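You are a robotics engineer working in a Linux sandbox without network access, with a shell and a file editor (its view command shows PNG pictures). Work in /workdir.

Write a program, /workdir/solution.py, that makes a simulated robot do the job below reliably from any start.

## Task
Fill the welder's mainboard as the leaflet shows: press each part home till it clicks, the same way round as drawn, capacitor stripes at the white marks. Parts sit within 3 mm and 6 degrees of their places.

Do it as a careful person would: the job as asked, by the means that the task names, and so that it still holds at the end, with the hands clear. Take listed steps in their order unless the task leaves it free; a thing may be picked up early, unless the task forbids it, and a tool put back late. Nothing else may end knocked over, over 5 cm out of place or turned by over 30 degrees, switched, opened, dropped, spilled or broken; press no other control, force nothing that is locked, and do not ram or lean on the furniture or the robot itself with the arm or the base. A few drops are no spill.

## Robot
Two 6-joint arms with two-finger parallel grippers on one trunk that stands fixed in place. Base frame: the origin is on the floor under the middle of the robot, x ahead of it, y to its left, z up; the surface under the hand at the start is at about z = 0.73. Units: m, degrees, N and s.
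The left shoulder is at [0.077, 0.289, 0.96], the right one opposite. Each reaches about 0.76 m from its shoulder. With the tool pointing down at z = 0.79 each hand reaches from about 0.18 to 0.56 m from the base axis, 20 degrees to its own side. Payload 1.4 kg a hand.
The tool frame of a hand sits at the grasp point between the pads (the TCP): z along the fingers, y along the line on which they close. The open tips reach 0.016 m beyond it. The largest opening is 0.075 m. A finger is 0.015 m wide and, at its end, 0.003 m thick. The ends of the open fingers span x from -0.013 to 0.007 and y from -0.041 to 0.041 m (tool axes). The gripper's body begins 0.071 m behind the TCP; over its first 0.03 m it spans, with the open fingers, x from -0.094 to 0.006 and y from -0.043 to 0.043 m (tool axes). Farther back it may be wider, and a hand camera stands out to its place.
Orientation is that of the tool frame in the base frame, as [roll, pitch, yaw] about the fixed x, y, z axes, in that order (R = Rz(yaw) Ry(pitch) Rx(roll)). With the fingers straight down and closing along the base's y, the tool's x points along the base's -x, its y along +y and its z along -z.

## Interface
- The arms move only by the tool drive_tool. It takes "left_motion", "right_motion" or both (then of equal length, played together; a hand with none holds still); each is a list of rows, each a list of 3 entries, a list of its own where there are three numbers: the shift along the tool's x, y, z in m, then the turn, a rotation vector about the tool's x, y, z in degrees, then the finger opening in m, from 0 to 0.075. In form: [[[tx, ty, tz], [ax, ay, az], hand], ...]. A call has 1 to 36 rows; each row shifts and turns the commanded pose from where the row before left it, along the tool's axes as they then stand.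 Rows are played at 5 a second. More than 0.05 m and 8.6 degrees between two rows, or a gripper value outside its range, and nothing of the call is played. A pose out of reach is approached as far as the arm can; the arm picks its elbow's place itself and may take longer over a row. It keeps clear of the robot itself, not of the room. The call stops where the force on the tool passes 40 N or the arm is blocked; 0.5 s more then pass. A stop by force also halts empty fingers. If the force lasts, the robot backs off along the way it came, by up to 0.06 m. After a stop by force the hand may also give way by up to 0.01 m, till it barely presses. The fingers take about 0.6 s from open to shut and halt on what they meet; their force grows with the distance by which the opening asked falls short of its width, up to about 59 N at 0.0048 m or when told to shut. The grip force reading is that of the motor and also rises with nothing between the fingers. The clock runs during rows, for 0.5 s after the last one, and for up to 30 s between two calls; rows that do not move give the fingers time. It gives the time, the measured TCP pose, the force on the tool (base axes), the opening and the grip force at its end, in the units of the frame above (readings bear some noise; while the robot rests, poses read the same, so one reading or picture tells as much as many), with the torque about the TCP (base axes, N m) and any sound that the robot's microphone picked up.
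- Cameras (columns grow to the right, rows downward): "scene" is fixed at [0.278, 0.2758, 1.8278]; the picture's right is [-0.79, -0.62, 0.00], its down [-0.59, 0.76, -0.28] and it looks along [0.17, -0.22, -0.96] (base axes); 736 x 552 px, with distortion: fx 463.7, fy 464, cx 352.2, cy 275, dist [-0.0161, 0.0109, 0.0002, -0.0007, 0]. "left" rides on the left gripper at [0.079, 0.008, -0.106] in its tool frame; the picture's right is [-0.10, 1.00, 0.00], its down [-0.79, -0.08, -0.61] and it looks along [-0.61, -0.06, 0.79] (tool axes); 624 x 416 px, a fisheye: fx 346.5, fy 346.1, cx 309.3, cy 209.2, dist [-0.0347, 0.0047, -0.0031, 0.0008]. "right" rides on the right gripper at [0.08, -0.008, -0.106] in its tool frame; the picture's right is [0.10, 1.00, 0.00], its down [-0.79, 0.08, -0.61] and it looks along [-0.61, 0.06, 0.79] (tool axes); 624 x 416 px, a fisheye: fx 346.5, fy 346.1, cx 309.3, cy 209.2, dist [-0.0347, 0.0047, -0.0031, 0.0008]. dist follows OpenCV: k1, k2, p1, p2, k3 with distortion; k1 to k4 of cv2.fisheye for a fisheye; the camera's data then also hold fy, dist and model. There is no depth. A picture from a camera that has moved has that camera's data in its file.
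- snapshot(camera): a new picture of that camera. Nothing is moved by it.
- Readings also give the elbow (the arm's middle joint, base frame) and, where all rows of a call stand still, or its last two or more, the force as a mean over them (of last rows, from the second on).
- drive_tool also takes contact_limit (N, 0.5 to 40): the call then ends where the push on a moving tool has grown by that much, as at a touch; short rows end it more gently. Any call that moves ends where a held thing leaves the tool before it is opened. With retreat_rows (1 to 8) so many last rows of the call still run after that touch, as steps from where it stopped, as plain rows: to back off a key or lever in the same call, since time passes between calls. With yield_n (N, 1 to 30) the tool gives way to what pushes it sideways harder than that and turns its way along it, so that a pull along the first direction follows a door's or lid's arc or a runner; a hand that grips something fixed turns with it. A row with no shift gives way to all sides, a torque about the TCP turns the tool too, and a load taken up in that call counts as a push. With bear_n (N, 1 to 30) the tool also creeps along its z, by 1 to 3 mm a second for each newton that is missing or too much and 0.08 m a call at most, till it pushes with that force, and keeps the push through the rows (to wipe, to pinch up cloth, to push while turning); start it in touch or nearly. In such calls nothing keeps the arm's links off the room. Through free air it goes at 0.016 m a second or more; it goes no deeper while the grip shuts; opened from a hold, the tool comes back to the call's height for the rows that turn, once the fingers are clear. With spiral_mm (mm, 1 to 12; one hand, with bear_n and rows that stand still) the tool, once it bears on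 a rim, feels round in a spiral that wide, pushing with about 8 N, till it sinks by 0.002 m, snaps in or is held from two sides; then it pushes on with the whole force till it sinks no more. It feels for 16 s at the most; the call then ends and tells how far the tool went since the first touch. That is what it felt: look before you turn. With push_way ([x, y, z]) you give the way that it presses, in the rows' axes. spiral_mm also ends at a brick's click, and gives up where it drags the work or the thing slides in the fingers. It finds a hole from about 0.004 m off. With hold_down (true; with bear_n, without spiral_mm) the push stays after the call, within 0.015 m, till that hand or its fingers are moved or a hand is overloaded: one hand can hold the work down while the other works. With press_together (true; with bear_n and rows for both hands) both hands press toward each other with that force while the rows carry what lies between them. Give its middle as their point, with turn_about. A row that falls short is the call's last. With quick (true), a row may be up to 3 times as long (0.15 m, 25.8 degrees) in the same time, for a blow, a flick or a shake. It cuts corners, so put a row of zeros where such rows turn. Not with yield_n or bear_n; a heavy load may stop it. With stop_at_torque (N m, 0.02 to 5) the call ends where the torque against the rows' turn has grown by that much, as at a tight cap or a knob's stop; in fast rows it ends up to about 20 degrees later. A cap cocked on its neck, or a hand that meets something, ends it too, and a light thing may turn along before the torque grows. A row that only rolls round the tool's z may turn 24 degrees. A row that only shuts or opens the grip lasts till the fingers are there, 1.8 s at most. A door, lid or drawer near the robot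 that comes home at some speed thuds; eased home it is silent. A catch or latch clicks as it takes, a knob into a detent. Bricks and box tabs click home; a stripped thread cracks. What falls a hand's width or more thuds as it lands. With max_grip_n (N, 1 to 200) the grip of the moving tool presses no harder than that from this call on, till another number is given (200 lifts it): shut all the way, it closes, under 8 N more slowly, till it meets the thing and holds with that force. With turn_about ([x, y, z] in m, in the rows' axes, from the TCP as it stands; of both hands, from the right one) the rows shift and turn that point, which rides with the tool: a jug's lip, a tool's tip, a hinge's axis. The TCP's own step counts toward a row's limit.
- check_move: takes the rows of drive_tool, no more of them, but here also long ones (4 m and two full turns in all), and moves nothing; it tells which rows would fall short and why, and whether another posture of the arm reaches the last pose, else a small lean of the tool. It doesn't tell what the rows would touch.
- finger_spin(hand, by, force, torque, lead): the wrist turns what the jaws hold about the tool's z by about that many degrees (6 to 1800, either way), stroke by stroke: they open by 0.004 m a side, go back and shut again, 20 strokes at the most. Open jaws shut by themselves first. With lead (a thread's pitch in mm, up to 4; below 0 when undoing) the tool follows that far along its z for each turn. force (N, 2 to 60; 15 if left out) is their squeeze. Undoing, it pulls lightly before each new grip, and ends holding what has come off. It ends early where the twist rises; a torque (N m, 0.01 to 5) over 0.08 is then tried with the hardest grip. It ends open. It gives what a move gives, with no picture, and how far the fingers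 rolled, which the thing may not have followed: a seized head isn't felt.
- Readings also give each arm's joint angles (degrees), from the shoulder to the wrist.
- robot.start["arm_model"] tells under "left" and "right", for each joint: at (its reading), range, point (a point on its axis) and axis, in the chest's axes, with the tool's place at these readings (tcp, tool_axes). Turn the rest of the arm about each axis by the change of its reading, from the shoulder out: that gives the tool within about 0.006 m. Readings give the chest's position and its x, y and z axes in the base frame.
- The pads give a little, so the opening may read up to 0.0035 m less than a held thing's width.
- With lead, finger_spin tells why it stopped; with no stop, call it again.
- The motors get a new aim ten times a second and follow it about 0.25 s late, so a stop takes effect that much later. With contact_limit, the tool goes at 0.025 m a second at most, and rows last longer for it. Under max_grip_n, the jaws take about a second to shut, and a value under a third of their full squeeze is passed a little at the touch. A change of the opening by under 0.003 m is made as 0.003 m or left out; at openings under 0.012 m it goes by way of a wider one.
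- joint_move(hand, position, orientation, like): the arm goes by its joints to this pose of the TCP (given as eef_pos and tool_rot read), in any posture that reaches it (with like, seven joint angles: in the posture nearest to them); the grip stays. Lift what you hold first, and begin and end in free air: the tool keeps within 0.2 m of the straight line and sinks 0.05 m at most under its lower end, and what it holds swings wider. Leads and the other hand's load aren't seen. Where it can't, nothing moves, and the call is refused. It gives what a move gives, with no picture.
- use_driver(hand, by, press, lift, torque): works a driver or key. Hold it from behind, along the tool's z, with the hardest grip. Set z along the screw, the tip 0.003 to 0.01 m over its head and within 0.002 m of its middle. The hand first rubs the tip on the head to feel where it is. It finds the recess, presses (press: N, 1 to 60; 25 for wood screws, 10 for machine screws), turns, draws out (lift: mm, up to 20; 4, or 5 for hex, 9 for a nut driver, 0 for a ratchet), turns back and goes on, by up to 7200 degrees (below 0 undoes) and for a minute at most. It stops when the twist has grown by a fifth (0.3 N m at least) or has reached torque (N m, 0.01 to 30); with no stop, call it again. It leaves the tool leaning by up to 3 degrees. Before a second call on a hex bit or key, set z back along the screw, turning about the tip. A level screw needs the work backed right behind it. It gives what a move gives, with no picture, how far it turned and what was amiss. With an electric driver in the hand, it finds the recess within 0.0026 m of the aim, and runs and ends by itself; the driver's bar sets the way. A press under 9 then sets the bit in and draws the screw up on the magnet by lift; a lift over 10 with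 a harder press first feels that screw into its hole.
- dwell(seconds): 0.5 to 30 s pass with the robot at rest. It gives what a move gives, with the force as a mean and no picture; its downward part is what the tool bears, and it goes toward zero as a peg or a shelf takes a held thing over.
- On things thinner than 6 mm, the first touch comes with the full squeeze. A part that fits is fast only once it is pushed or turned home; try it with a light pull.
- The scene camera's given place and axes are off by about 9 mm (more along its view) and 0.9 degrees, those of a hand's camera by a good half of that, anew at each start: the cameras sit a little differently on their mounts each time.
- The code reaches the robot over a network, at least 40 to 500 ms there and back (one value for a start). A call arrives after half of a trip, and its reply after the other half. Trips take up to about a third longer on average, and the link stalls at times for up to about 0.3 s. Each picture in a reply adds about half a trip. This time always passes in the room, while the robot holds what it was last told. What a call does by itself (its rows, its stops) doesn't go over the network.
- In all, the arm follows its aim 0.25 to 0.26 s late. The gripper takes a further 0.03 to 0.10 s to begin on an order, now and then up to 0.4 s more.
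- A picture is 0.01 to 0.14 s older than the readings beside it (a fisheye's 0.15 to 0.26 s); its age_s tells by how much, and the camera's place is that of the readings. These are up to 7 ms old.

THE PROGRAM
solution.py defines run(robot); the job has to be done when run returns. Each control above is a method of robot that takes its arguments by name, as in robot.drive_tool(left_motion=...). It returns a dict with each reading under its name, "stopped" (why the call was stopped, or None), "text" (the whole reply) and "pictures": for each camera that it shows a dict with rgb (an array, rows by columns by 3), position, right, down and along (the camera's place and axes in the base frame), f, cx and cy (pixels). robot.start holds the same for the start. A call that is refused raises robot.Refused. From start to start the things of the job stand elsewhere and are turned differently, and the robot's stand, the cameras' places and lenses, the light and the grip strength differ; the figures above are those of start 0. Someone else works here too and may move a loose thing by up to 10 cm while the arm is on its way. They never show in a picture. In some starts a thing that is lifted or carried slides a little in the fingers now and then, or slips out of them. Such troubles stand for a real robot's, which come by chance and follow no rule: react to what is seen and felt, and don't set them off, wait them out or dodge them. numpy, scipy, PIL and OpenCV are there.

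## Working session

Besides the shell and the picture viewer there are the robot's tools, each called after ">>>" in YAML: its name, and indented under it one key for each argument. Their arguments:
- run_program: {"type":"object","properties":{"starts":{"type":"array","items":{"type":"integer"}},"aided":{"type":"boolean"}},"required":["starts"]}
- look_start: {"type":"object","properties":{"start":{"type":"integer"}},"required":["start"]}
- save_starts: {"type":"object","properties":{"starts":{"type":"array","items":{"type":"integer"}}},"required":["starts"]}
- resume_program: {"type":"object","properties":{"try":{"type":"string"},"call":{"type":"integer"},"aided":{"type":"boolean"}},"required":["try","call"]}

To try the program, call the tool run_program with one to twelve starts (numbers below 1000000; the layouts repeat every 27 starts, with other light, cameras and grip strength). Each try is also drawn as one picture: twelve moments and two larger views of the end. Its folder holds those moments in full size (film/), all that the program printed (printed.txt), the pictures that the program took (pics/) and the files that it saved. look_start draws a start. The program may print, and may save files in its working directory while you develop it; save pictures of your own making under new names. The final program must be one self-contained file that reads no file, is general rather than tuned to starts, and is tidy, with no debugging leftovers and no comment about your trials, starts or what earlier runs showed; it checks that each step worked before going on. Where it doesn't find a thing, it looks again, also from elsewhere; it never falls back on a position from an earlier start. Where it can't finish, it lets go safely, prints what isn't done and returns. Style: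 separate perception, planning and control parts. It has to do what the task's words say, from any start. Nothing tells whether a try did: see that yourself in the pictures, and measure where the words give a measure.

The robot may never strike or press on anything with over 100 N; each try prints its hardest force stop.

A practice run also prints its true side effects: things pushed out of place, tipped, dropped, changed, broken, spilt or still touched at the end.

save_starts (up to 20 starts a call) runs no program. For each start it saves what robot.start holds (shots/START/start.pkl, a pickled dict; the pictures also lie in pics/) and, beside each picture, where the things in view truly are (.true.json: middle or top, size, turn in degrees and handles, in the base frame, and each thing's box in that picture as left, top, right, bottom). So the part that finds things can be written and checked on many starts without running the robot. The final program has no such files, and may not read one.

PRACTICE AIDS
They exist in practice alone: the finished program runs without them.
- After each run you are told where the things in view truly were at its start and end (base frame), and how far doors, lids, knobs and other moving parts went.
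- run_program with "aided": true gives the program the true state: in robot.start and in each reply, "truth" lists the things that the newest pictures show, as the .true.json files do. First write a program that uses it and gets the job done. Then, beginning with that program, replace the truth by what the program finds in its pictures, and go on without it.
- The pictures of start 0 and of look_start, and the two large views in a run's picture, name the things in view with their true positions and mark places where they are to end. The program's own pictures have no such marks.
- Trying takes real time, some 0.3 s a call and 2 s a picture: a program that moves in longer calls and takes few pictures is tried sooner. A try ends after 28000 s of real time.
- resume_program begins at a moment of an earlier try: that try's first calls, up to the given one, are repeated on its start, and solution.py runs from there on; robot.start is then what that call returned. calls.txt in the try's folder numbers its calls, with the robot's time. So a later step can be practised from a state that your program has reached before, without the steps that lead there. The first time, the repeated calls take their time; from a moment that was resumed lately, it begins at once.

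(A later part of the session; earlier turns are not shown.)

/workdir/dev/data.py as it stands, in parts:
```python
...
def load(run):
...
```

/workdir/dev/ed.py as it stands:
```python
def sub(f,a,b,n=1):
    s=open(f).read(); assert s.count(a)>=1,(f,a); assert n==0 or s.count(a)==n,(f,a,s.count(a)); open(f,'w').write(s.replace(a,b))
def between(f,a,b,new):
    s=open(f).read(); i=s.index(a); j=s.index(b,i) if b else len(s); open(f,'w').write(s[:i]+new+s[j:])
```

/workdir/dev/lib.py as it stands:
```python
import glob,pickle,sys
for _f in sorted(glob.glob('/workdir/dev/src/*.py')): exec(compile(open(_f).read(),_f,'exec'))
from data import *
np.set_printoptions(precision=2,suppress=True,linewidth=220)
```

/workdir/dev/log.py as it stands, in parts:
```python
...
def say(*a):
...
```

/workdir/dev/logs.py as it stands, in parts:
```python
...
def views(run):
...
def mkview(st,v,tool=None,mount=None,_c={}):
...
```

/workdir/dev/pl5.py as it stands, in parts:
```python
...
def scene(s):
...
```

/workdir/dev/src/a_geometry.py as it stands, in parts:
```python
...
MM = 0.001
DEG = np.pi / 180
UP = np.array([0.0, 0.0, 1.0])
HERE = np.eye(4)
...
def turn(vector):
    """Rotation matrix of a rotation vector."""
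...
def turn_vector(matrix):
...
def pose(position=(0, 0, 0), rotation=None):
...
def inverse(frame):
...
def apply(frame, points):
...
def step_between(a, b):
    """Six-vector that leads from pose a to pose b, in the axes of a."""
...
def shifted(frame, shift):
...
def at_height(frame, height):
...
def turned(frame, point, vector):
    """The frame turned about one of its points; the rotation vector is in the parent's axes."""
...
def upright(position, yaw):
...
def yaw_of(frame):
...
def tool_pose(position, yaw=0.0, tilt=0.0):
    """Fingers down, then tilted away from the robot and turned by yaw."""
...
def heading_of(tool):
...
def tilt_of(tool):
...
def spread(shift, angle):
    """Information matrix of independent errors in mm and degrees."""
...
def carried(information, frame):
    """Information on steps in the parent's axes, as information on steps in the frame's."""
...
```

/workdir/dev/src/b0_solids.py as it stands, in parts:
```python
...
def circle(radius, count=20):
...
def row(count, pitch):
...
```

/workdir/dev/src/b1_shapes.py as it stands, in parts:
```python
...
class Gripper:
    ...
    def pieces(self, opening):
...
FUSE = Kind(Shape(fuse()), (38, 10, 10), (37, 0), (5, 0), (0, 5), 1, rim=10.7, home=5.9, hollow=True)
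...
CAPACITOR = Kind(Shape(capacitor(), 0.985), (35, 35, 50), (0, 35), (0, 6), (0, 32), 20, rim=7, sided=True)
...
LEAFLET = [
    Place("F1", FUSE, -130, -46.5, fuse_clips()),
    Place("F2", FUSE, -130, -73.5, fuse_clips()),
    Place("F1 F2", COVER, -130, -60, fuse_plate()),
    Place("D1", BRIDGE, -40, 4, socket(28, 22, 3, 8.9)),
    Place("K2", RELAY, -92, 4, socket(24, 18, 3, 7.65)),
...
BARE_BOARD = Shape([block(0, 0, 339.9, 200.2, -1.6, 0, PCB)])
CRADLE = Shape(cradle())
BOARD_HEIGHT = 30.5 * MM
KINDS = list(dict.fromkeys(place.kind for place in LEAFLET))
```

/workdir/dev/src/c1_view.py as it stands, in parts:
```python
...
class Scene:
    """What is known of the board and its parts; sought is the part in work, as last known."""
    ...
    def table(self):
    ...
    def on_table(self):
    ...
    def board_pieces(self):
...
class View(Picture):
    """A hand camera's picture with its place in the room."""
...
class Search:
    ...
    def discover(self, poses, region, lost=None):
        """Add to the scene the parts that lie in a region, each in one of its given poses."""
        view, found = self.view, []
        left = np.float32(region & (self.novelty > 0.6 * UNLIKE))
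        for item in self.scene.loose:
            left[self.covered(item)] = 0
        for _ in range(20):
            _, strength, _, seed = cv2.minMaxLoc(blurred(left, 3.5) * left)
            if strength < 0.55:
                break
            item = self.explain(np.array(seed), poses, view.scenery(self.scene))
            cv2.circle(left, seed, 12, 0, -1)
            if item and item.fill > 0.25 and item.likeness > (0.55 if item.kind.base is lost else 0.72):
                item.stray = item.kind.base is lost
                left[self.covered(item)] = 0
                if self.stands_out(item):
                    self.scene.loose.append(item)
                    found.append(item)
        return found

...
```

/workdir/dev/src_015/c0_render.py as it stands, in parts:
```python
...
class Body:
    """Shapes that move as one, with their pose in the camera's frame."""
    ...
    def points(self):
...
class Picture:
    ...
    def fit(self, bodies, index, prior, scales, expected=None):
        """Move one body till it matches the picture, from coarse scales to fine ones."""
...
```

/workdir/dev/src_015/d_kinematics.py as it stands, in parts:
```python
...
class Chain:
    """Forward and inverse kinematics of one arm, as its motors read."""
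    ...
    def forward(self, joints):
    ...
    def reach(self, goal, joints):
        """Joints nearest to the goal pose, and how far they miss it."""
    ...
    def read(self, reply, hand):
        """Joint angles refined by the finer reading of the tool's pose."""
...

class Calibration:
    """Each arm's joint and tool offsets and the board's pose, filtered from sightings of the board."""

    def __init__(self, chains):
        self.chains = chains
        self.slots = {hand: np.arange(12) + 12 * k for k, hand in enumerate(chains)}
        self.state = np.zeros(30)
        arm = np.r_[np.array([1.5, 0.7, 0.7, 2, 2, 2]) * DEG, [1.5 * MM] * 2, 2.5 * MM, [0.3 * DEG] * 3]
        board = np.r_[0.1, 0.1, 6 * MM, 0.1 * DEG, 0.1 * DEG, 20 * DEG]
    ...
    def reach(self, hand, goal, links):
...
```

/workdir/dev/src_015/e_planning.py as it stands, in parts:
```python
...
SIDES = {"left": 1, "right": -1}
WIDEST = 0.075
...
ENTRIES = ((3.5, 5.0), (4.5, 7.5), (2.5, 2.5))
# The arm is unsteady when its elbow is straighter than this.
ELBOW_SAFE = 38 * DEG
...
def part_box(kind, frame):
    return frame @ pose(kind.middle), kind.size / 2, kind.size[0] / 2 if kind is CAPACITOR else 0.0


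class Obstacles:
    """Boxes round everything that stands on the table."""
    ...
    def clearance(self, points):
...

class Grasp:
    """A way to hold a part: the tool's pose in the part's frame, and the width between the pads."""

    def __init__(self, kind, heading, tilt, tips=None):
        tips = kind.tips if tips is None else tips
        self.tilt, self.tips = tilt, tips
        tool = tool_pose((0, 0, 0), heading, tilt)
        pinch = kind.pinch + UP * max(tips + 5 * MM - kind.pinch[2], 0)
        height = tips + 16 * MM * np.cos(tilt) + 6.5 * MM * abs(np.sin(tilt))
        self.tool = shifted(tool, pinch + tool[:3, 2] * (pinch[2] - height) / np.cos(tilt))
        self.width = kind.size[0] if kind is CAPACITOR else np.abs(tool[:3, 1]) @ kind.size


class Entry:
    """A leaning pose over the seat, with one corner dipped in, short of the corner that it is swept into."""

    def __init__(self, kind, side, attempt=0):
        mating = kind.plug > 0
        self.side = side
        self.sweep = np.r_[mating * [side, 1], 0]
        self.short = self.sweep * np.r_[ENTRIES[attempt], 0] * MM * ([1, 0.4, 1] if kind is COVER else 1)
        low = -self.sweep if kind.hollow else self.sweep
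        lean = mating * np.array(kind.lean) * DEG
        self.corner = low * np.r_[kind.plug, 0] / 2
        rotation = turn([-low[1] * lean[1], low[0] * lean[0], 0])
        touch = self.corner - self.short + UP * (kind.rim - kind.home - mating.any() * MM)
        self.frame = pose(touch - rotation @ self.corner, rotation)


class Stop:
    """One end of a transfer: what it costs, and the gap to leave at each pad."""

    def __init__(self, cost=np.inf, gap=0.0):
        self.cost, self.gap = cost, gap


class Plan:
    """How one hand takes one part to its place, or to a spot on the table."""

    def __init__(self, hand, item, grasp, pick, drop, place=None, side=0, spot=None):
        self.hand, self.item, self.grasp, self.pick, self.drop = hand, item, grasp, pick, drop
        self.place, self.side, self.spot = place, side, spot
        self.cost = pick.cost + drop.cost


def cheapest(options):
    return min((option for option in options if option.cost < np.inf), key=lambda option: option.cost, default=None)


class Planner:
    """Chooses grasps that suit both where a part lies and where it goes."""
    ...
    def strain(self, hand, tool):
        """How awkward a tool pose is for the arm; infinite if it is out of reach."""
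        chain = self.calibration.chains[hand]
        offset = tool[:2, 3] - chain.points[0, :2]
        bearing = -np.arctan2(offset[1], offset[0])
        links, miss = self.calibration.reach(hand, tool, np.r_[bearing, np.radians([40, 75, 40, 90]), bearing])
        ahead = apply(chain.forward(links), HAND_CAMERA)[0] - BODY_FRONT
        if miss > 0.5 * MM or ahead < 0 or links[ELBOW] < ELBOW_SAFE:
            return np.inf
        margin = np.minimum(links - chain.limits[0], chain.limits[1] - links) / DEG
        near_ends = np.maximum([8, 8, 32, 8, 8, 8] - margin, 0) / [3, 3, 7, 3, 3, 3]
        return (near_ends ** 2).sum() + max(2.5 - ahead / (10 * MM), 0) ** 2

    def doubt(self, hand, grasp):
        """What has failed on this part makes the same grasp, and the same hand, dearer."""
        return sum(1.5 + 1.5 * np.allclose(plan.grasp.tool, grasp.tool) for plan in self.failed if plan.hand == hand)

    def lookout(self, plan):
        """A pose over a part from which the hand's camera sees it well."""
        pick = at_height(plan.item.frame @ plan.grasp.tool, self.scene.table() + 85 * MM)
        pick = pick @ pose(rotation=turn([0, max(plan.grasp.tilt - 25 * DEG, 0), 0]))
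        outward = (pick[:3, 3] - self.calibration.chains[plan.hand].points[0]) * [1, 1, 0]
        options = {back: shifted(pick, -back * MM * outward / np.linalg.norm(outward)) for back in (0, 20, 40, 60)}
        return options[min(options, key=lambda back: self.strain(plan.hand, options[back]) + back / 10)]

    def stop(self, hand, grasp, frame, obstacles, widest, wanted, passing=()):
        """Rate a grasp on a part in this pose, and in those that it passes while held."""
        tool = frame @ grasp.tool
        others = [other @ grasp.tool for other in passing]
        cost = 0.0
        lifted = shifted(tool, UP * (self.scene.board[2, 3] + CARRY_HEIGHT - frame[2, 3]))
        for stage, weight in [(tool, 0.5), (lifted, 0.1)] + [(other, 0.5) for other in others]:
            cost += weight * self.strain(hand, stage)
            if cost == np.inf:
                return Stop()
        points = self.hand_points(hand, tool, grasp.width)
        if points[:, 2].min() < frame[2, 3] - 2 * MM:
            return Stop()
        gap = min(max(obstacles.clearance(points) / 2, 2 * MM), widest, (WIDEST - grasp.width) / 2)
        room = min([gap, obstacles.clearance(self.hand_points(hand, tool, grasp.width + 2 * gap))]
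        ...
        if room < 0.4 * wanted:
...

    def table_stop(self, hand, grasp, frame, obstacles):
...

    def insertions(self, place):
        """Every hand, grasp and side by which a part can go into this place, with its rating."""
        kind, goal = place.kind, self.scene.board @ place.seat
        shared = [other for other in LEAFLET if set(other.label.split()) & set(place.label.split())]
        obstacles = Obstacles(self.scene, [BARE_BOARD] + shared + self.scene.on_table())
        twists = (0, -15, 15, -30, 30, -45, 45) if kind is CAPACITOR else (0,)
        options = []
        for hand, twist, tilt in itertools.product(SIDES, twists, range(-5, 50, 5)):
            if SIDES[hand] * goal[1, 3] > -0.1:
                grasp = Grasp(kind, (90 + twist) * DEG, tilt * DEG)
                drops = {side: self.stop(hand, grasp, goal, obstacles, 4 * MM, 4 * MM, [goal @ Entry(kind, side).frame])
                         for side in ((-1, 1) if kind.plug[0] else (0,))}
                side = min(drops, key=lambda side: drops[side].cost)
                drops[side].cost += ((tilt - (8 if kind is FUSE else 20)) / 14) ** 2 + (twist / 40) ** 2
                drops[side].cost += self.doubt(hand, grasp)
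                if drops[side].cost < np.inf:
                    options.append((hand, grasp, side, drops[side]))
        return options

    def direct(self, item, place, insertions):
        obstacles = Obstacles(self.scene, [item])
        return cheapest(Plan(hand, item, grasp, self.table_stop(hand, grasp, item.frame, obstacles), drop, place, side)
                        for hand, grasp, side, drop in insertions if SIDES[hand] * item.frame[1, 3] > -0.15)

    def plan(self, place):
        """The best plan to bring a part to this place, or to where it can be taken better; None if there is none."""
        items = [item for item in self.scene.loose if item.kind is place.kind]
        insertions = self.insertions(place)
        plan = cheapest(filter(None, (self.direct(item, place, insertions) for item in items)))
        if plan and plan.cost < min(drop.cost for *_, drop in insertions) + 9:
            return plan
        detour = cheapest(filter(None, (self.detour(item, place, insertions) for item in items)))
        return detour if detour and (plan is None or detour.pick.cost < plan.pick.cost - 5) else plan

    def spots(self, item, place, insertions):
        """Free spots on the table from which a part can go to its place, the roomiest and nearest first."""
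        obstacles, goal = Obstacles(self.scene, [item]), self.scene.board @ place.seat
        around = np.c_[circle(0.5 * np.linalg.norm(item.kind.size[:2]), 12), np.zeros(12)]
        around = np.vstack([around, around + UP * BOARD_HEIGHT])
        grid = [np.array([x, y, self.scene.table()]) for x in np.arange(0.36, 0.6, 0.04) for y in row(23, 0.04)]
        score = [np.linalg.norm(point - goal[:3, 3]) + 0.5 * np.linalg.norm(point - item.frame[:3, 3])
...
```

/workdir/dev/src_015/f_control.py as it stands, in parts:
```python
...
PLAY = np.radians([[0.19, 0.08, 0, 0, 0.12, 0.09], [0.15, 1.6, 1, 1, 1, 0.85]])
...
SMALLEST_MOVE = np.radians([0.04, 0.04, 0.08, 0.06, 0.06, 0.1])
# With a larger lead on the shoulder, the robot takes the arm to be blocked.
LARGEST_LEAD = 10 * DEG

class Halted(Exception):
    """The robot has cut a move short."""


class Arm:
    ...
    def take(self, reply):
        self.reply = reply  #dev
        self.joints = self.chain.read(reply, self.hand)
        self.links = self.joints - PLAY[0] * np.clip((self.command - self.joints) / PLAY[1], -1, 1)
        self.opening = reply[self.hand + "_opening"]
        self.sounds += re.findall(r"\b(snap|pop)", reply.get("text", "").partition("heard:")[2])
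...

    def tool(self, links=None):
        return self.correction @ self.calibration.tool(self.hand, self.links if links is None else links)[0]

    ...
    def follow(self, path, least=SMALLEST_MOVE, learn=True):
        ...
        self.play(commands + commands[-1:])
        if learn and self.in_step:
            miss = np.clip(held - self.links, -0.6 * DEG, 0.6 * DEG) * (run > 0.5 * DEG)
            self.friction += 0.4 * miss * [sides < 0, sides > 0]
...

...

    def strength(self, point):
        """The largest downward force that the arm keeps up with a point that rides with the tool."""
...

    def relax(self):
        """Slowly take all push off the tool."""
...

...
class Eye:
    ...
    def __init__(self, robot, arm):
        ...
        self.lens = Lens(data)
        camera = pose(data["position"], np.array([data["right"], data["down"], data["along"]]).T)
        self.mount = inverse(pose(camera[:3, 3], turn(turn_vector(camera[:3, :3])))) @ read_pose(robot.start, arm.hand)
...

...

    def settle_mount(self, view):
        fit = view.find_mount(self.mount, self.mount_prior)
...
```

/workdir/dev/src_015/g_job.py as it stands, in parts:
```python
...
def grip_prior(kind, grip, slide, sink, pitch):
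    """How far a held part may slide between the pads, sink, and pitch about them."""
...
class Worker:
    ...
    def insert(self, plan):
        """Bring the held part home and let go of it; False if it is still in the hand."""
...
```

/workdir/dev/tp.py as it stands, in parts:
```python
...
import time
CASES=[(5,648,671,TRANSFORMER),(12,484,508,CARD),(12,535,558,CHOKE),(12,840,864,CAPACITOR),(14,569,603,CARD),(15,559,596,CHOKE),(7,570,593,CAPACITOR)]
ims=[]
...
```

```bash
cd /workdir/dev; export OMP_NUM_THREADS=1; tail -3 /tmp/o1 | cut -c1-200; sed -i 's/item.likeness > (0.55 if item.kind.base is lost else 0.72)/item.likeness > 0.72/' src/c1_view.py; (timeout 100 python3 -u tp.py 5 2>&1 | cut -c1-200) & sed 's/(7,570,593/(7,589,589/' tp.py > /tmp/tp2.py; PYTHONPATH=. timeout 200 python3 -m cProfile -s cumtime /tmp/tp2.py 6 2>&1 | head -40 | cut -c1-150; wait
```

```text
14 574 r 8.0s truth [([0.523, -0.241, 0.736], -91, 94, [315.0, 109.0])] [('card/2', [0.521, -0.239, 0.733], 89, 0.91, 0.63)]
14 577 r 4.8s truth [([0.523, -0.241, 0.736], -91, 94, [374.0, 81.0])] [('card/2', [0.522, -0.24, 0.732], 89, 0.95, 0.6)]
14 579 r 8.1s truth [([0.523, -0.241, 0.736], -91, 94, [317.0, 110.0])] [('card/2', [0.521, -0.239, 0.733], 89, 0.91, 0.63)]
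         4582 function calls (4478 primitive calls) in 0.008 seconds

   Ordered by: cumulative time

   ncalls  tottime  percall  cumtime  percall filename:lineno(function)
     11/1    0.000    0.000    0.008    0.008 {built-in method builtins.exec}
        1    0.000    0.000    0.008    0.008 tp2.py:1(<module>)
     12/1    0.000    0.000    0.008    0.008 <frozen importlib._bootstrap>:1349(_find_and_load)
     12/1    0.000    0.000    0.008    0.008 <frozen importlib._bootstrap>:1304(_find_and_load_unlocked)
     11/1    0.000    0.000    0.008    0.008 <frozen importlib._bootstrap>:911(_load_unlocked)
      9/1    0.000    0.000    0.007    0.007 <frozen importlib._bootstrap_external>:1017(exec_module)
     29/3    0.000    0.000    0.007    0.002 <frozen importlib._bootstrap>:480(_call_with_frames_removed)
        1    0.000    0.000    0.007    0.007 tr.py:1(<module>)
        1    0.000    0.000    0.006    0.006 ov.py:1(<module>)
        1    0.000    0.000    0.005    0.005 logs.py:1(<module>)
        1    0.000    0.000    0.005    0.005 lib.py:1(<module>)
        9    0.000    0.000    0.003    0.000 <frozen importlib._bootstrap_external>:1090(get_code)
        5    0.003    0.001    0.003    0.001 {built-in method builtins.compile}
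        1    0.000    0.000    0.002    0.002 pickle.py:1(<module>)
        4    0.000    0.000    0.002    0.000 <frozen importlib._bootstrap_external>:1082(source_to_code)
       12    0.000    0.000    0.001    0.000 <frozen importlib._bootstrap>:1240(_find_spec)
       12    0.000    0.000    0.001    0.000 <frozen importlib._bootstrap_external>:1548(find_spec)
       12    0.000    0.000    0.001    0.000 <frozen importlib._bootstrap_external>:1519(_get_spec)
       44    0.000    0.000    0.001    0.000 <frozen importlib._bootstrap_external>:1621(find_spec)
        5    0.000    0.000    0.001    0.000 <frozen importlib._bootstrap_external>:779(_compile_bytecode)
        5    0.001    0.000    0.001    0.000 {built-in method marshal.loads}
        1    0.000    0.000    0.001    0.001 glob.py:1(<module>)
      109    0.000    0.000    0.001    0.000 __init__.py:330(_compile)
       11    0.000    0.000    0.001    0.000 <frozen importlib._bootstrap>:806(module_from_spec)
        4    0.000    0.000    0.001    0.000 _compiler.py:743(compile)
        3    0.000    0.000    0.000    0.000 __init__.py:287(compile)
        1    0.000    0.000    0.000    0.000 struct.py:1(<module>)
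        2    0.000    0.000    0.000    0.000 <frozen importlib._bootstrap_external>:1315(create_module)
        2    0.000    0.000    0.000    0.000 {built-in method _imp.create_dynamic}
        1    0.000    0.000    0.000    0.000 glob.py:16(glob)
      106    0.000    0.000    0.000    0.000 __init__.py:164(match)
       10    0.000    0.000    0.000    0.000 glob.py:90(_iglob)
       18    0.000    0.000    0.000    0.000 <frozen importlib._bootstrap_external>:1211(get_data)
      221    0.000    0.000    0.000    0.000 <frozen importlib._bootstrap_external>:131(_path_join)
        1    0.000    0.000    0.000    0.000 glob.py:135(_glob1)
Traceback (most recent call last):
  File "/workdir/dev/tp.py", line 23, in <module>
    montage(ims[:32],8,f'/tmp/tp{sys.argv[1][0]}.png')
    ~~~~~~~^^^^^^^^^^^^^^^^^^^^^^^^^^^^^^^^^^^^^^^^^^^
  File "/workdir/dev/data.py", line 6, in montage
    h=max(i.shape[0] for i in ims);w=max(i.shape[1] for i in ims)
ValueError: max() iterable argument is empty
```

```bash
cd /workdir/dev; export OMP_NUM_THREADS=1; cat > /tmp/q.py <<'E'
import sys; sys.path.insert(0,'/workdir/dev')
from lib import *
import time
st=pickle.load(open('/workdir/shots/0/start.pkl','rb'))
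P=Planner(Calibration({h:Chain(st,h) for h in SIDES}),Scene())
t0=time.time();n=0
for tilt in (-40,50):
    print('tilt',tilt,'  columns y=0.05,0.15..0.55; each: yaw -150..180 step 30')
    for x in (0.32,0.38,0.44,0.5,0.56,0.62):
        r=[]
        for y in (0.05,0.15,0.25,0.35,0.45,0.55):
            s=''
            for yaw in range(-150,181,30):
                c=max(P.strain('left',tool_pose((x,y,z),yaw*DEG,tilt*DEG)) for z in (0.75,0.85)); n+=2
                s+='.' if c==np.inf else str(min(int(c),9))
            r.append(s)
        print(x,'  '.join(r))
print((time.time()-t0)/n)
E
python3 /tmp/q.py
```

```text
tilt -40   columns y=0.05,0.15..0.55; each: yaw -150..180 step 30
0.32 00....00....  000...000...  70005.0002..  .2000.50008.  ..000...000.  ...00....00.
0.38 00.....01...  000....00...  .005...000..  .000...500..  ..00....000.  ..10.....00.
0.44 00.....00...  20.....00...  .00....400..  .004....00..  ..00.....02.  ..00.....00.
0.5 0.......0...  .0......0...  .00.....01..  .10.....00..  ..0......0..  ..0.......0.
0.56 2.......0...  .2......0...  .0......54..  .45......0..  ..0......2..  ..0.......2.
0.62 ............  ............  .1.......6..  .6.......1..  ............  ............
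tilt 50   columns y=0.05,0.15..0.55; each: yaw -150..180 step 30
0.32 .000........  .505...5....  ..03...0....  ...0...30...  ...5...505..  .......000..
0.38 .000000.....  ..002000....  ..004510....  ...015400...  ...000200...  ....000000..
0.44 .0000004....  ..000000....  ..000000....  ...000000...  ...000000...  ...4000000..
0.5 ..00000.....  ..000000....  ..0000009...  ..9000000...  ...000000...  ....00000...
0.56 ..00000.....  ..000002....  ..500000....  ...000005...  ...200000...  ....00000...
0.62 ...000......  ...0000.....  ...00002....  ...20000....  ....0000....  .....000....
0.0024190449880229104
```

```bash
cd /workdir/dev; python3 - <<'E'
from ed import *
f='src/e_planning.py'
sub(f,"kind.size[0] / 2 if kind is CAPACITOR else 0.0","kind.size[0] / 2 if kind.round else 0.0")
between(f,"class Grasp:","class Entry:",'''class Grasp:
    """A way to hold a part: the tool's pose in the part's frame, and the width between the pads."""

    def __init__(self, kind, heading, tilt, tips=None):
        self.kind, self.tips = kind, kind.tips if tips is None else tips
        tool = tool_pose((0, 0, 0), heading, tilt)
        closing = tool[:3, 1]
        self.pinch = (kind.pinch + closing * (closing @ (kind.middle - kind.pinch))
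                      + UP * max(self.tips + 5 * MM - kind.pinch[2], 0))
        height = self.tips + 16 * MM * np.cos(tilt) + 6.5 * MM * abs(np.sin(tilt))
        self.tool = shifted(tool, self.pinch + tool[:3, 2] * (self.pinch[2] - height) / np.cos(tilt))
        self.width = kind.size[0] if kind.round else np.abs(closing) @ kind.size


class Roll:
    """The same hold once the part is rolled into another stance, but for a lean that it drops by itself."""

    def __init__(self, grasp, kind, lean):
        self.kind, self.width = kind, grasp.width
        tool = kind.attitude @ inverse(grasp.kind.attitude) @ grasp.tool
        self.tool = turned(tool, apply(inverse(grasp.tool), grasp.pinch), tool[:3, 1] * lean * np.sign(tilt_of(tool)))
        self.possible = abs(tool[2, 1]) < 0.15 and -47 * DEG < tilt_of(self.tool) < 52 * DEG


def plain_holds(kind):
    """Grasps to move a part by, each as (grasp, hold at the end, cost)."""
    headings = range(0, 360, 30 if kind.round else 90)
    heights = {kind.tips, max(kind.size[2] - 11 * MM, kind.tips)}
    for heading, tilt, tips in itertools.product(headings, (-30, -20, -10, 0, 10, 20, 30, 40, 45, 50), heights):
        grasp = Grasp(kind, heading * DEG, tilt * DEG, tips)
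        if grasp.width < WIDEST - 10 * MM:
            yield grasp, grasp, (tilt / 30) ** 2 + 2 * (tips > kind.tips) + (heading != 90)


def rolling_holds(kind):
    """Grasps to roll a toppled part a quarter turn toward upright."""
    targets = [stance for stance in kind.base.stances if stance.rolls == kind.rolls - 1]
    for heading, tilt, target in itertools.product(range(0, 360, 45 if kind.round else 90), (-40, -35, 40, 45), targets):
        grasp = Grasp(kind, heading * DEG, tilt * DEG)
        for lean in (0, 5, 10):
            roll = Roll(grasp, target, lean * DEG)
            if roll.possible:
                yield grasp, roll, (lean / 6) ** 2


''')
between(f,"class Plan:","def cheapest",'''class Pick:
    """A hand's grasp on a part as it lies, and the hold in which it will set the part down."""

    def __init__(self, hand, item, grasp, stop, release=None):
        self.hand, self.item, self.grasp, self.release = hand, item, grasp, release or grasp
        self.cost, self.gap = stop.cost, stop.gap


class Plan:
    """How one hand takes one part to its place, or to a spot on the table."""

    def __init__(self, pick, drop, place=None, side=0, spot=None):
        self.pick, self.drop, self.place, self.side, self.spot = pick, drop, place, side, spot
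        self.cost = pick.cost + drop.cost


''')
sub(f,'''    return min((option for option in options if option.cost < np.inf), key=lambda option: option.cost, default=None)''',
'''    return min((option for option in options if option and option.cost < np.inf),
               key=lambda option: option.cost, default=None)''')
sub(f,'''        chain = self.calibration.chains[hand]
        offset =''','''        if SIDES[hand] * tool[1, 3] < -0.15:
            return np.inf
        chain = self.calibration.chains[hand]
        offset =''')
between(f,"    def doubt(","    def stop(",'''    def doubt(self, hand, grasp):
        """What has failed on this part makes the same grasp, and the same hand, dearer."""
        return sum(1.5 + 1.5 * np.allclose(pick.grasp.tool, grasp.tool) for pick in self.failed if pick.hand == hand)

    def lookout(self, pick):
        """A pose over a part from which the hand's camera sees it well."""
        tool = pick.item.frame @ pick.grasp.tool
        outward = (tool[:3, 3] - self.calibration.chains[pick.hand].points[0]) * [1, 1, 0]
        outward /= np.linalg.norm(outward)
        above = at_height(tool, pick.item.frame[2, 3] + 85 * MM)[:3, 3]
        mild = np.clip(tilt_of(tool), -10 * DEG, 25 * DEG)
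        options = [(tool_pose(above - back * MM * outward, heading_of(tool), tilt), back / 10 + 10 * abs(tilt - mild))
                   for back in (0, 20, 40, 60) for tilt in (mild, tilt_of(tool))]
        return min(options, key=lambda option: self.strain(pick.hand, option[0]) + option[1])[0]

''')
between(f,"    def insertions(",None,'''    def insertions(self, place):
        """Every hand, grasp and side by which a part can go into this place, with its rating."""
        kind, goal = place.kind, self.scene.board @ place.seat
        shared = [other for other in LEAFLET if set(other.label.split()) & set(place.label.split())]
        obstacles = Obstacles(self.scene, [BARE_BOARD] + shared + self.scene.on_table() + self.scene.items(kind))
        twists = (0, -15, 15, -30, 30, -45, 45) if kind.round else (0,)
        options = []
        for hand, twist, tilt in itertools.product(SIDES, twists, range(-5, 50, 5)):
            if SIDES[hand] * goal[1, 3] > -0.1:
                grasp = Grasp(kind, (90 + twist) * DEG, tilt * DEG)
                drops = {side: self.stop(hand, grasp, goal, obstacles, 4 * MM, 4 * MM, [goal @ Entry(kind, side).frame])
                         for side in ((-1, 1) if kind.plug[0] else (0,))}
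                side = min(drops, key=lambda side: drops[side].cost)
                drops[side].cost += ((tilt - (8 if kind is FUSE else 20)) / 14) ** 2 + (twist / 40) ** 2
                drops[side].cost += self.doubt(hand, grasp)
                if drops[side].cost < np.inf:
                    options.append((hand, grasp, side, drops[side]))
        return options

    def plan(self, place):
        """The best plan to bring a part to this place, or nearer to that; None if there is none."""
        items, insertions = self.scene.items(place.kind), self.insertions(place)
        fallen = [item for item in items if item not in self.scene.on_table()]
        standing = [item for item in items if not item.kind.rolls]
        for group in (fallen, standing, items):
            direct = cheapest(self.direct(item, place, insertions) for item in group if item in standing)
            if direct and direct.cost < min(drop.cost for *_, drop in insertions) + 9:
                return direct
            detour = cheapest(self.righting(item, place) if item.kind.rolls else self.detour(item, place, insertions)
                              for item in group)
            if direct or detour:
                return detour if detour and (direct is None or detour.pick.cost < direct.pick.cost - 5) else direct
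        return None

    def direct(self, item, place, insertions):
        obstacles = Obstacles(self.scene, [item])
        return cheapest(Plan(Pick(hand, item, grasp, self.table_stop(hand, grasp, item.frame, obstacles)), drop, place, side)
                        for hand, grasp, side, drop in insertions)

    def picks(self, item, holds, frame=None):
        """The best few of these holds on a part, as it lies or as it would lie in another pose."""
        obstacles, picks = Obstacles(self.scene, [item]), []
        for (grasp, release, cost), hand in itertools.product(holds, SIDES):
            stop = self.table_stop(hand, grasp, item.frame if frame is None else frame, obstacles)
            stop.cost += cost + self.doubt(hand, grasp)
            if stop.cost < np.inf:
                picks.append(Pick(hand, item, grasp, stop, release))
        return sorted(picks, key=lambda pick: pick.cost)[:8]

    def spots(self, item, place, swings):
        """Free spots on the table, the roomiest and nearest first, each turned by these degrees from the place."""
        obstacles, goal = Obstacles(self.scene, [item]), self.scene.board @ place.seat
        around = np.c_[circle(0.5 * np.linalg.norm(item.kind.size[:2]), 12), np.zeros(12)]
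        around = np.vstack([around, around + UP * BOARD_HEIGHT])
        grid = [np.array([x, y, self.scene.table()]) for x in np.arange(0.36, 0.6, 0.04) for y in row(23, 0.04)]
        room = [min(obstacles.clearance(around + point), 35 * MM) for point in grid]
        score = [np.linalg.norm(point - goal[:3, 3]) + 0.5 * np.linalg.norm(point - item.frame[:3, 3]) - 20 * gap
                 for point, gap in zip(grid, room)]
        return [upright(grid[index], yaw_of(goal) + swing * DEG)
                for index in np.argsort(score)[:60] if room[index] > 5 * MM for swing in swings]

    def handy_spots(self, item, place, insertions):
        """Those from which an upright part can go straight to its place."""
        obstacles = Obstacles(self.scene, [item])
        least = min((drop.cost for *_, drop in insertions), default=0)
        for spot in self.spots(item, place, (0, 25, -25, 50, -50)):
            if any(self.table_stop(hand, grasp, spot, obstacles).cost + drop.cost < least + 5
                   for hand, grasp, _, drop in insertions if drop.cost < least + 4):
                yield spot

    def moving(self, picks, spots):
        """The best plan that takes a part by one of these picks to one of these spots."""
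        if not picks:
            return None
        obstacles, best = Obstacles(self.scene, [picks[0].item]), None
        for count, spot in enumerate(spots):
            best = cheapest([best] + [Plan(pick, self.table_stop(pick.hand, pick.release, spot, obstacles), spot=spot)
                                      for pick in picks])
            if best and best.cost < picks[0].cost + 2 + count / 20:
                break
        return best

    def detour(self, item, place, insertions):
        """A plan that takes a part by any grasp, and stands it on a better spot."""
        picks = self.picks(item, plain_holds(item.kind))
        return (self.moving(picks, self.handy_spots(item, place, insertions))
                or self.moving(picks, self.spots(item, place, ALL_ROUND)))

    def righting(self, item, place):
        """A plan that rolls a toppled part toward upright, or first lays it where that can be done."""
        holds, spots = list(rolling_holds(item.kind)), self.spots(item, place, ALL_ROUND)
        plan = self.moving(self.picks(item, holds), spots)
        if plan and plan.cost < 14:
            return plan
        handy = (spot for spot in spots if any(pick.cost < 4 + 3 * len(self.failed) for pick in self.picks(item, holds, spot)))
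        return self.moving(self.picks(item, plain_holds(item.kind)), handy) or plan

    def put_back(self, plan):
        """A plan to stand the part that is in the hand on the table again."""
        pick = plan.pick
        return (self.moving([pick], self.handy_spots(pick.item, plan.place, self.insertions(plan.place)))
                or Plan(pick, pick, spot=pick.item.frame))
''')
sub(f,"# The arm is unsteady when","ALL_ROUND = sorted(range(-150, 181, 30), key=abs)\n# The arm is unsteady when")
E
grep -n "no plan" -B12 ../runs/015_start15/say.txt | cut -c1-170 | head -40; cat pl5.py | head -30
```

```text
203- 431 down [ 0.7  0.1 -3.8 -0.  -0.2  0.1] [-0.5  0.2  0.2 -0.1 -0.2 -0.1] 0.9
204- 433 shut 31.1 [-0.1 -0.5  0.4 -0.1 -0.2  0.1]
205- 438 hover  [ 7.3 -7.1 32.6] [12.   5.1 -1.2] b0.70 p0.90 -0.1  
206- 440 hover  [ 3.3 -2.5 29.5] [13.2  6.5 -0.3] b0.69 p0.90 -0.1  
207- 441 aim    [ 1.9 -2.9 26.7] [13.1  6.7 -0. ]   
208- 443 touch  [ 5.9 -4.3 18.2] [12.4  6.  -0.1]   
209- 446 sweep  [ 0.8  0.5 17.7] [12.5  7.   1.4] b0.63 p0.72 -0.2  
210- 447 F6     [1.3 2.4 0.6] [-0.6  0.9 -0.1]   F0.4
211- 448 F13    [ 3.2 -0.1 -1.4] [-0.8  0.4  0. ]   F15.1
212- 449 heard  snap
213- 449 !! stopped in row 7 (right hand): the arm was blocked; the commanded pose is now the measured one []
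214- 449 RESULT Q1 0
215: 453 RESULT Q2 no plan
--
249- 525 PLAN L1 right tilt 50 side 0 cost 8.0 [ 0.62  -0.263  0.727] DETOUR
250- 527 look True [] [-1.7  1.   1.8  0.3 -0.4  0.1] 0.6
251- 529 down [ 0.3  1.3 -4.3  0.  -0.3  0.1] [ 0.3 -1.6 -3.   0.1 -1.3 -0.7] 0.74
252- 531 down [-0.2 -0.  -3.9 -0.1  0.2  0.2] [ 0.5  0.1  1.1  0.4 -1.   0.9] 0.73
253- 533 shut 32.2 [-0.7 -0.4  0.8  0.4  0.4  0. ]
254- 542 PLAN L1 right tilt 40 side 1 cost 2.1 [ 0.561 -0.32   0.73 ] 
255- 544 look True [] [-2.   0.9 -1.8  0.3 -1.  -0.7] 0.59
256- 546 down [-2.2 -1.8 -5.7 -0.3  0.4 -0.4] [ 0.9  1.3 -2.7  0.4 -1.8  0.2] 0.7
257- 550 down [-0.2  0.2 -4.6 -0.1  0.2 -0.1] [ 0.5 -0.6  1.3  0.8 -1.3  0.8] 0.81
258- 552 shut 35.8 [-0.5  0.7  1.   0.4  0.4  0.2]
259- 553 !! stopped in row 10 (right hand): the held thing left the tool; the commanded pose is now the measured one []
260- 556 RESULT L1 Dropped
261: 557 RESULT L1 no plan
# planner on the true layouts (16 things) or surveyed ones
from lib import *
import time,json
from multiprocessing import Pool
from tr import NM,TB
def scene(s):
    sc=Scene(); sc.board=TB; seen={}
    for f in glob.glob(f'../shots/{s}/pics/*.true.json'):
        d=json.load(open(f)); d=d if isinstance(d,list) else d['things']
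        for t in d:
            if t['name'] in NM: seen[tuple(t['centre'])]=t
    sc.loose=[Item(NM[t['name']],upright((*t['centre'][:2],sc.table()),t['yaw']*DEG)) for t in seen.values()]
    return sc
def one(s):
    st=pickle.load(open(f'../shots/{s}/start.pkl','rb')); sc=scene(s); n=len(sc.loose)
    P=Planner(Calibration({h:Chain(st,h) for h in SIDES}),sc); o=[]; t=time.time()
    for pl in LEAFLET:
        if not any(i.kind is pl.kind for i in sc.loose): sc.filled.append(pl); continue
        for k in range(3):
            p=P.plan(pl)
            if p is None: o.append(f'{pl.label}:NONE {[(i.frame[:2,3],round(yaw_of(i.frame)/DEG)) for i in sc.loose if i.kind is pl.kind]}'); break
            if p.cost>6 or not p.place: o.append(f'{pl.label}:{p.hand[0]}{p.grasp.tilt/DEG:.0f} c{p.pick.cost:.0f}+{p.drop.cost:.0f} g{p.pick.gap*1e3:.0f}'+('' if p.place else f' DETOUR{p.item.frame[:2,3]}{p.spot[:2,3]} h{yaw_of(p.grasp.tool@pose(rotation=turn([0,np.pi,0])))/DEG:.0f}'))
            if p.place: sc.loose.remove(p.item); break
            p.item.frame=p.spot
        sc.filled.append(pl)
    return f"{s} n{n} {round(time.time()-t)}s "+'|'.join(o)
if __name__=='__main__':
  with Pool(2) as p: print('\n'.join(p.map(one,list(map(int,sys.argv[1:])) or range(20))))
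```

```bash
cd /workdir/dev; python3 - <<'E'
from ed import *
f='src/f_control.py'
sub(f,'''        self.joints = self.chain.read(reply, self.hand)
        self.links = self.joints - PLAY[0] * np.clip((self.command - self.joints) / PLAY[1], -1, 1)
''','''        self.sense(self.chain.read(reply, self.hand))
''')
sub(f,'''    def tool(self, links=None):''','''    def sense(self, joints):
        self.joints = joints
        self.links = joints - PLAY[0] * np.clip((self.command - joints) / PLAY[1], -1, 1)

    def tool(self, links=None):''')
sub(f,'''        if learn and self.in_step:
''','''        if learn and np.abs(held - self.links).max() > 1.5 * DEG:
            say("out of step", ((held - self.links) / DEG).round(1))  #dev
            self.in_step = False
        if learn and self.in_step:
''')
between(f,"    def strength(","    def relax(","")
between(f,"# With a larger lead on the shoulder","\n\nclass Halted","")
between(f,'''        camera = pose(data["position"]''',"    def settle_mount",'''        self.mount = self.nominal = inverse(read_camera(data)) @ arm.chain.forward(arm.joints)
        self.mount_prior = carried(spread((2.8, 2.8, 5.5), 0.4), self.mount)
        self.settle_mount(self.view(data))

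    def view(self, data):
        return View(self.lens, data["rgb"], self.arm.tool(), self.mount, self.gripper.pieces(self.arm.opening))

    def look(self):
        """A new view; the camera's data tell where the arm has crept to since its last reading."""
        arm = self.arm
        data = self.robot.snapshot(camera=arm.hand)["pictures"][arm.hand]
        arm.sense(arm.chain.reach(read_camera(data) @ self.nominal, arm.joints)[0])
        return self.view(data)

''')
sub('src/d_kinematics.py','''class Calibration:''','''def read_camera(data):
    return pose(data["position"], turn(turn_vector(np.array([data["right"], data["down"], data["along"]]).T)))


class Calibration:''')
E
cat > fh.py <<'E'
# find_held experiments on logged pictures
from tr import *
from multiprocessing import Pool
def cases(s,every=False):
    run=f'015_start{s}'; st,L,V=views(run); byn={v['n']:v for v in V}; out=[]; k=0
    for t,n,d in L:
        if t=='taken': taken=d['taken']; k=0
        if t=='observe' and n in byn:
            if k in ((0,2) if not every else range(99)): out.append(dict(byn[n],**d,taken=taken,k=k))
            k+=1
    return st,out
def setup(st,o):
    w=mkview(st,o); kind=KINDS[o['kind']]; sc=Scene(); sc.filled=[LEAFLET[i] for i in o['filled']]
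    return w,kind,[Body(sc.board_pieces(),o['board']),Body([(CRADLE,HERE)],o['board']),w.hand]
def one(s):
    st,C=cases(s); R=[]
    for o in C:
        w,kind,others=setup(st,o)
        def fitted(grip,leeway,scales,reach=0):
            b=[Body(kind.pieces,w.mount@grip)]+others
            f=w.fit(b,0,grip_prior(kind,grip,*leeway),scales,w.mount@grip); return f.likeness,step_between(o['taken'],inverse(w.mount)@f.frame)
        a=fitted(o['taken'],(.2,3,.03),(5,4,2.5,1.5,1,1)); b=fitted(o['taken'],(.2,3,.03),(2.5,1.5,1,1))
        sunk=[fitted(o['taken']@pose(-d*MM*UP),(.2,2,.03),(2.5,1.5,1)) for d in (5,10,15,20)]
        pit=[fitted(turned(o['taken'],kind.pinch,[0,p*DEG,0]),(2,3,4),(2.5,1.5,1)) for p in (-18,-9,9,18)]
        R.append((s,o['n'],kind.name,a,b,sunk,pit))
    return R
if __name__=='__main__':
    with Pool(2) as p: R=sum(p.map(one,[5,6,7,10,11,12,14,15]),[])
    pickle.dump(R,open('/tmp/fh.pkl','wb'))
E
export OMP_NUM_THREADS=1; time timeout 570 python3 fh.py
```

```text
real	2m16.209s
user	4m25.472s
sys	0m1.552s
```

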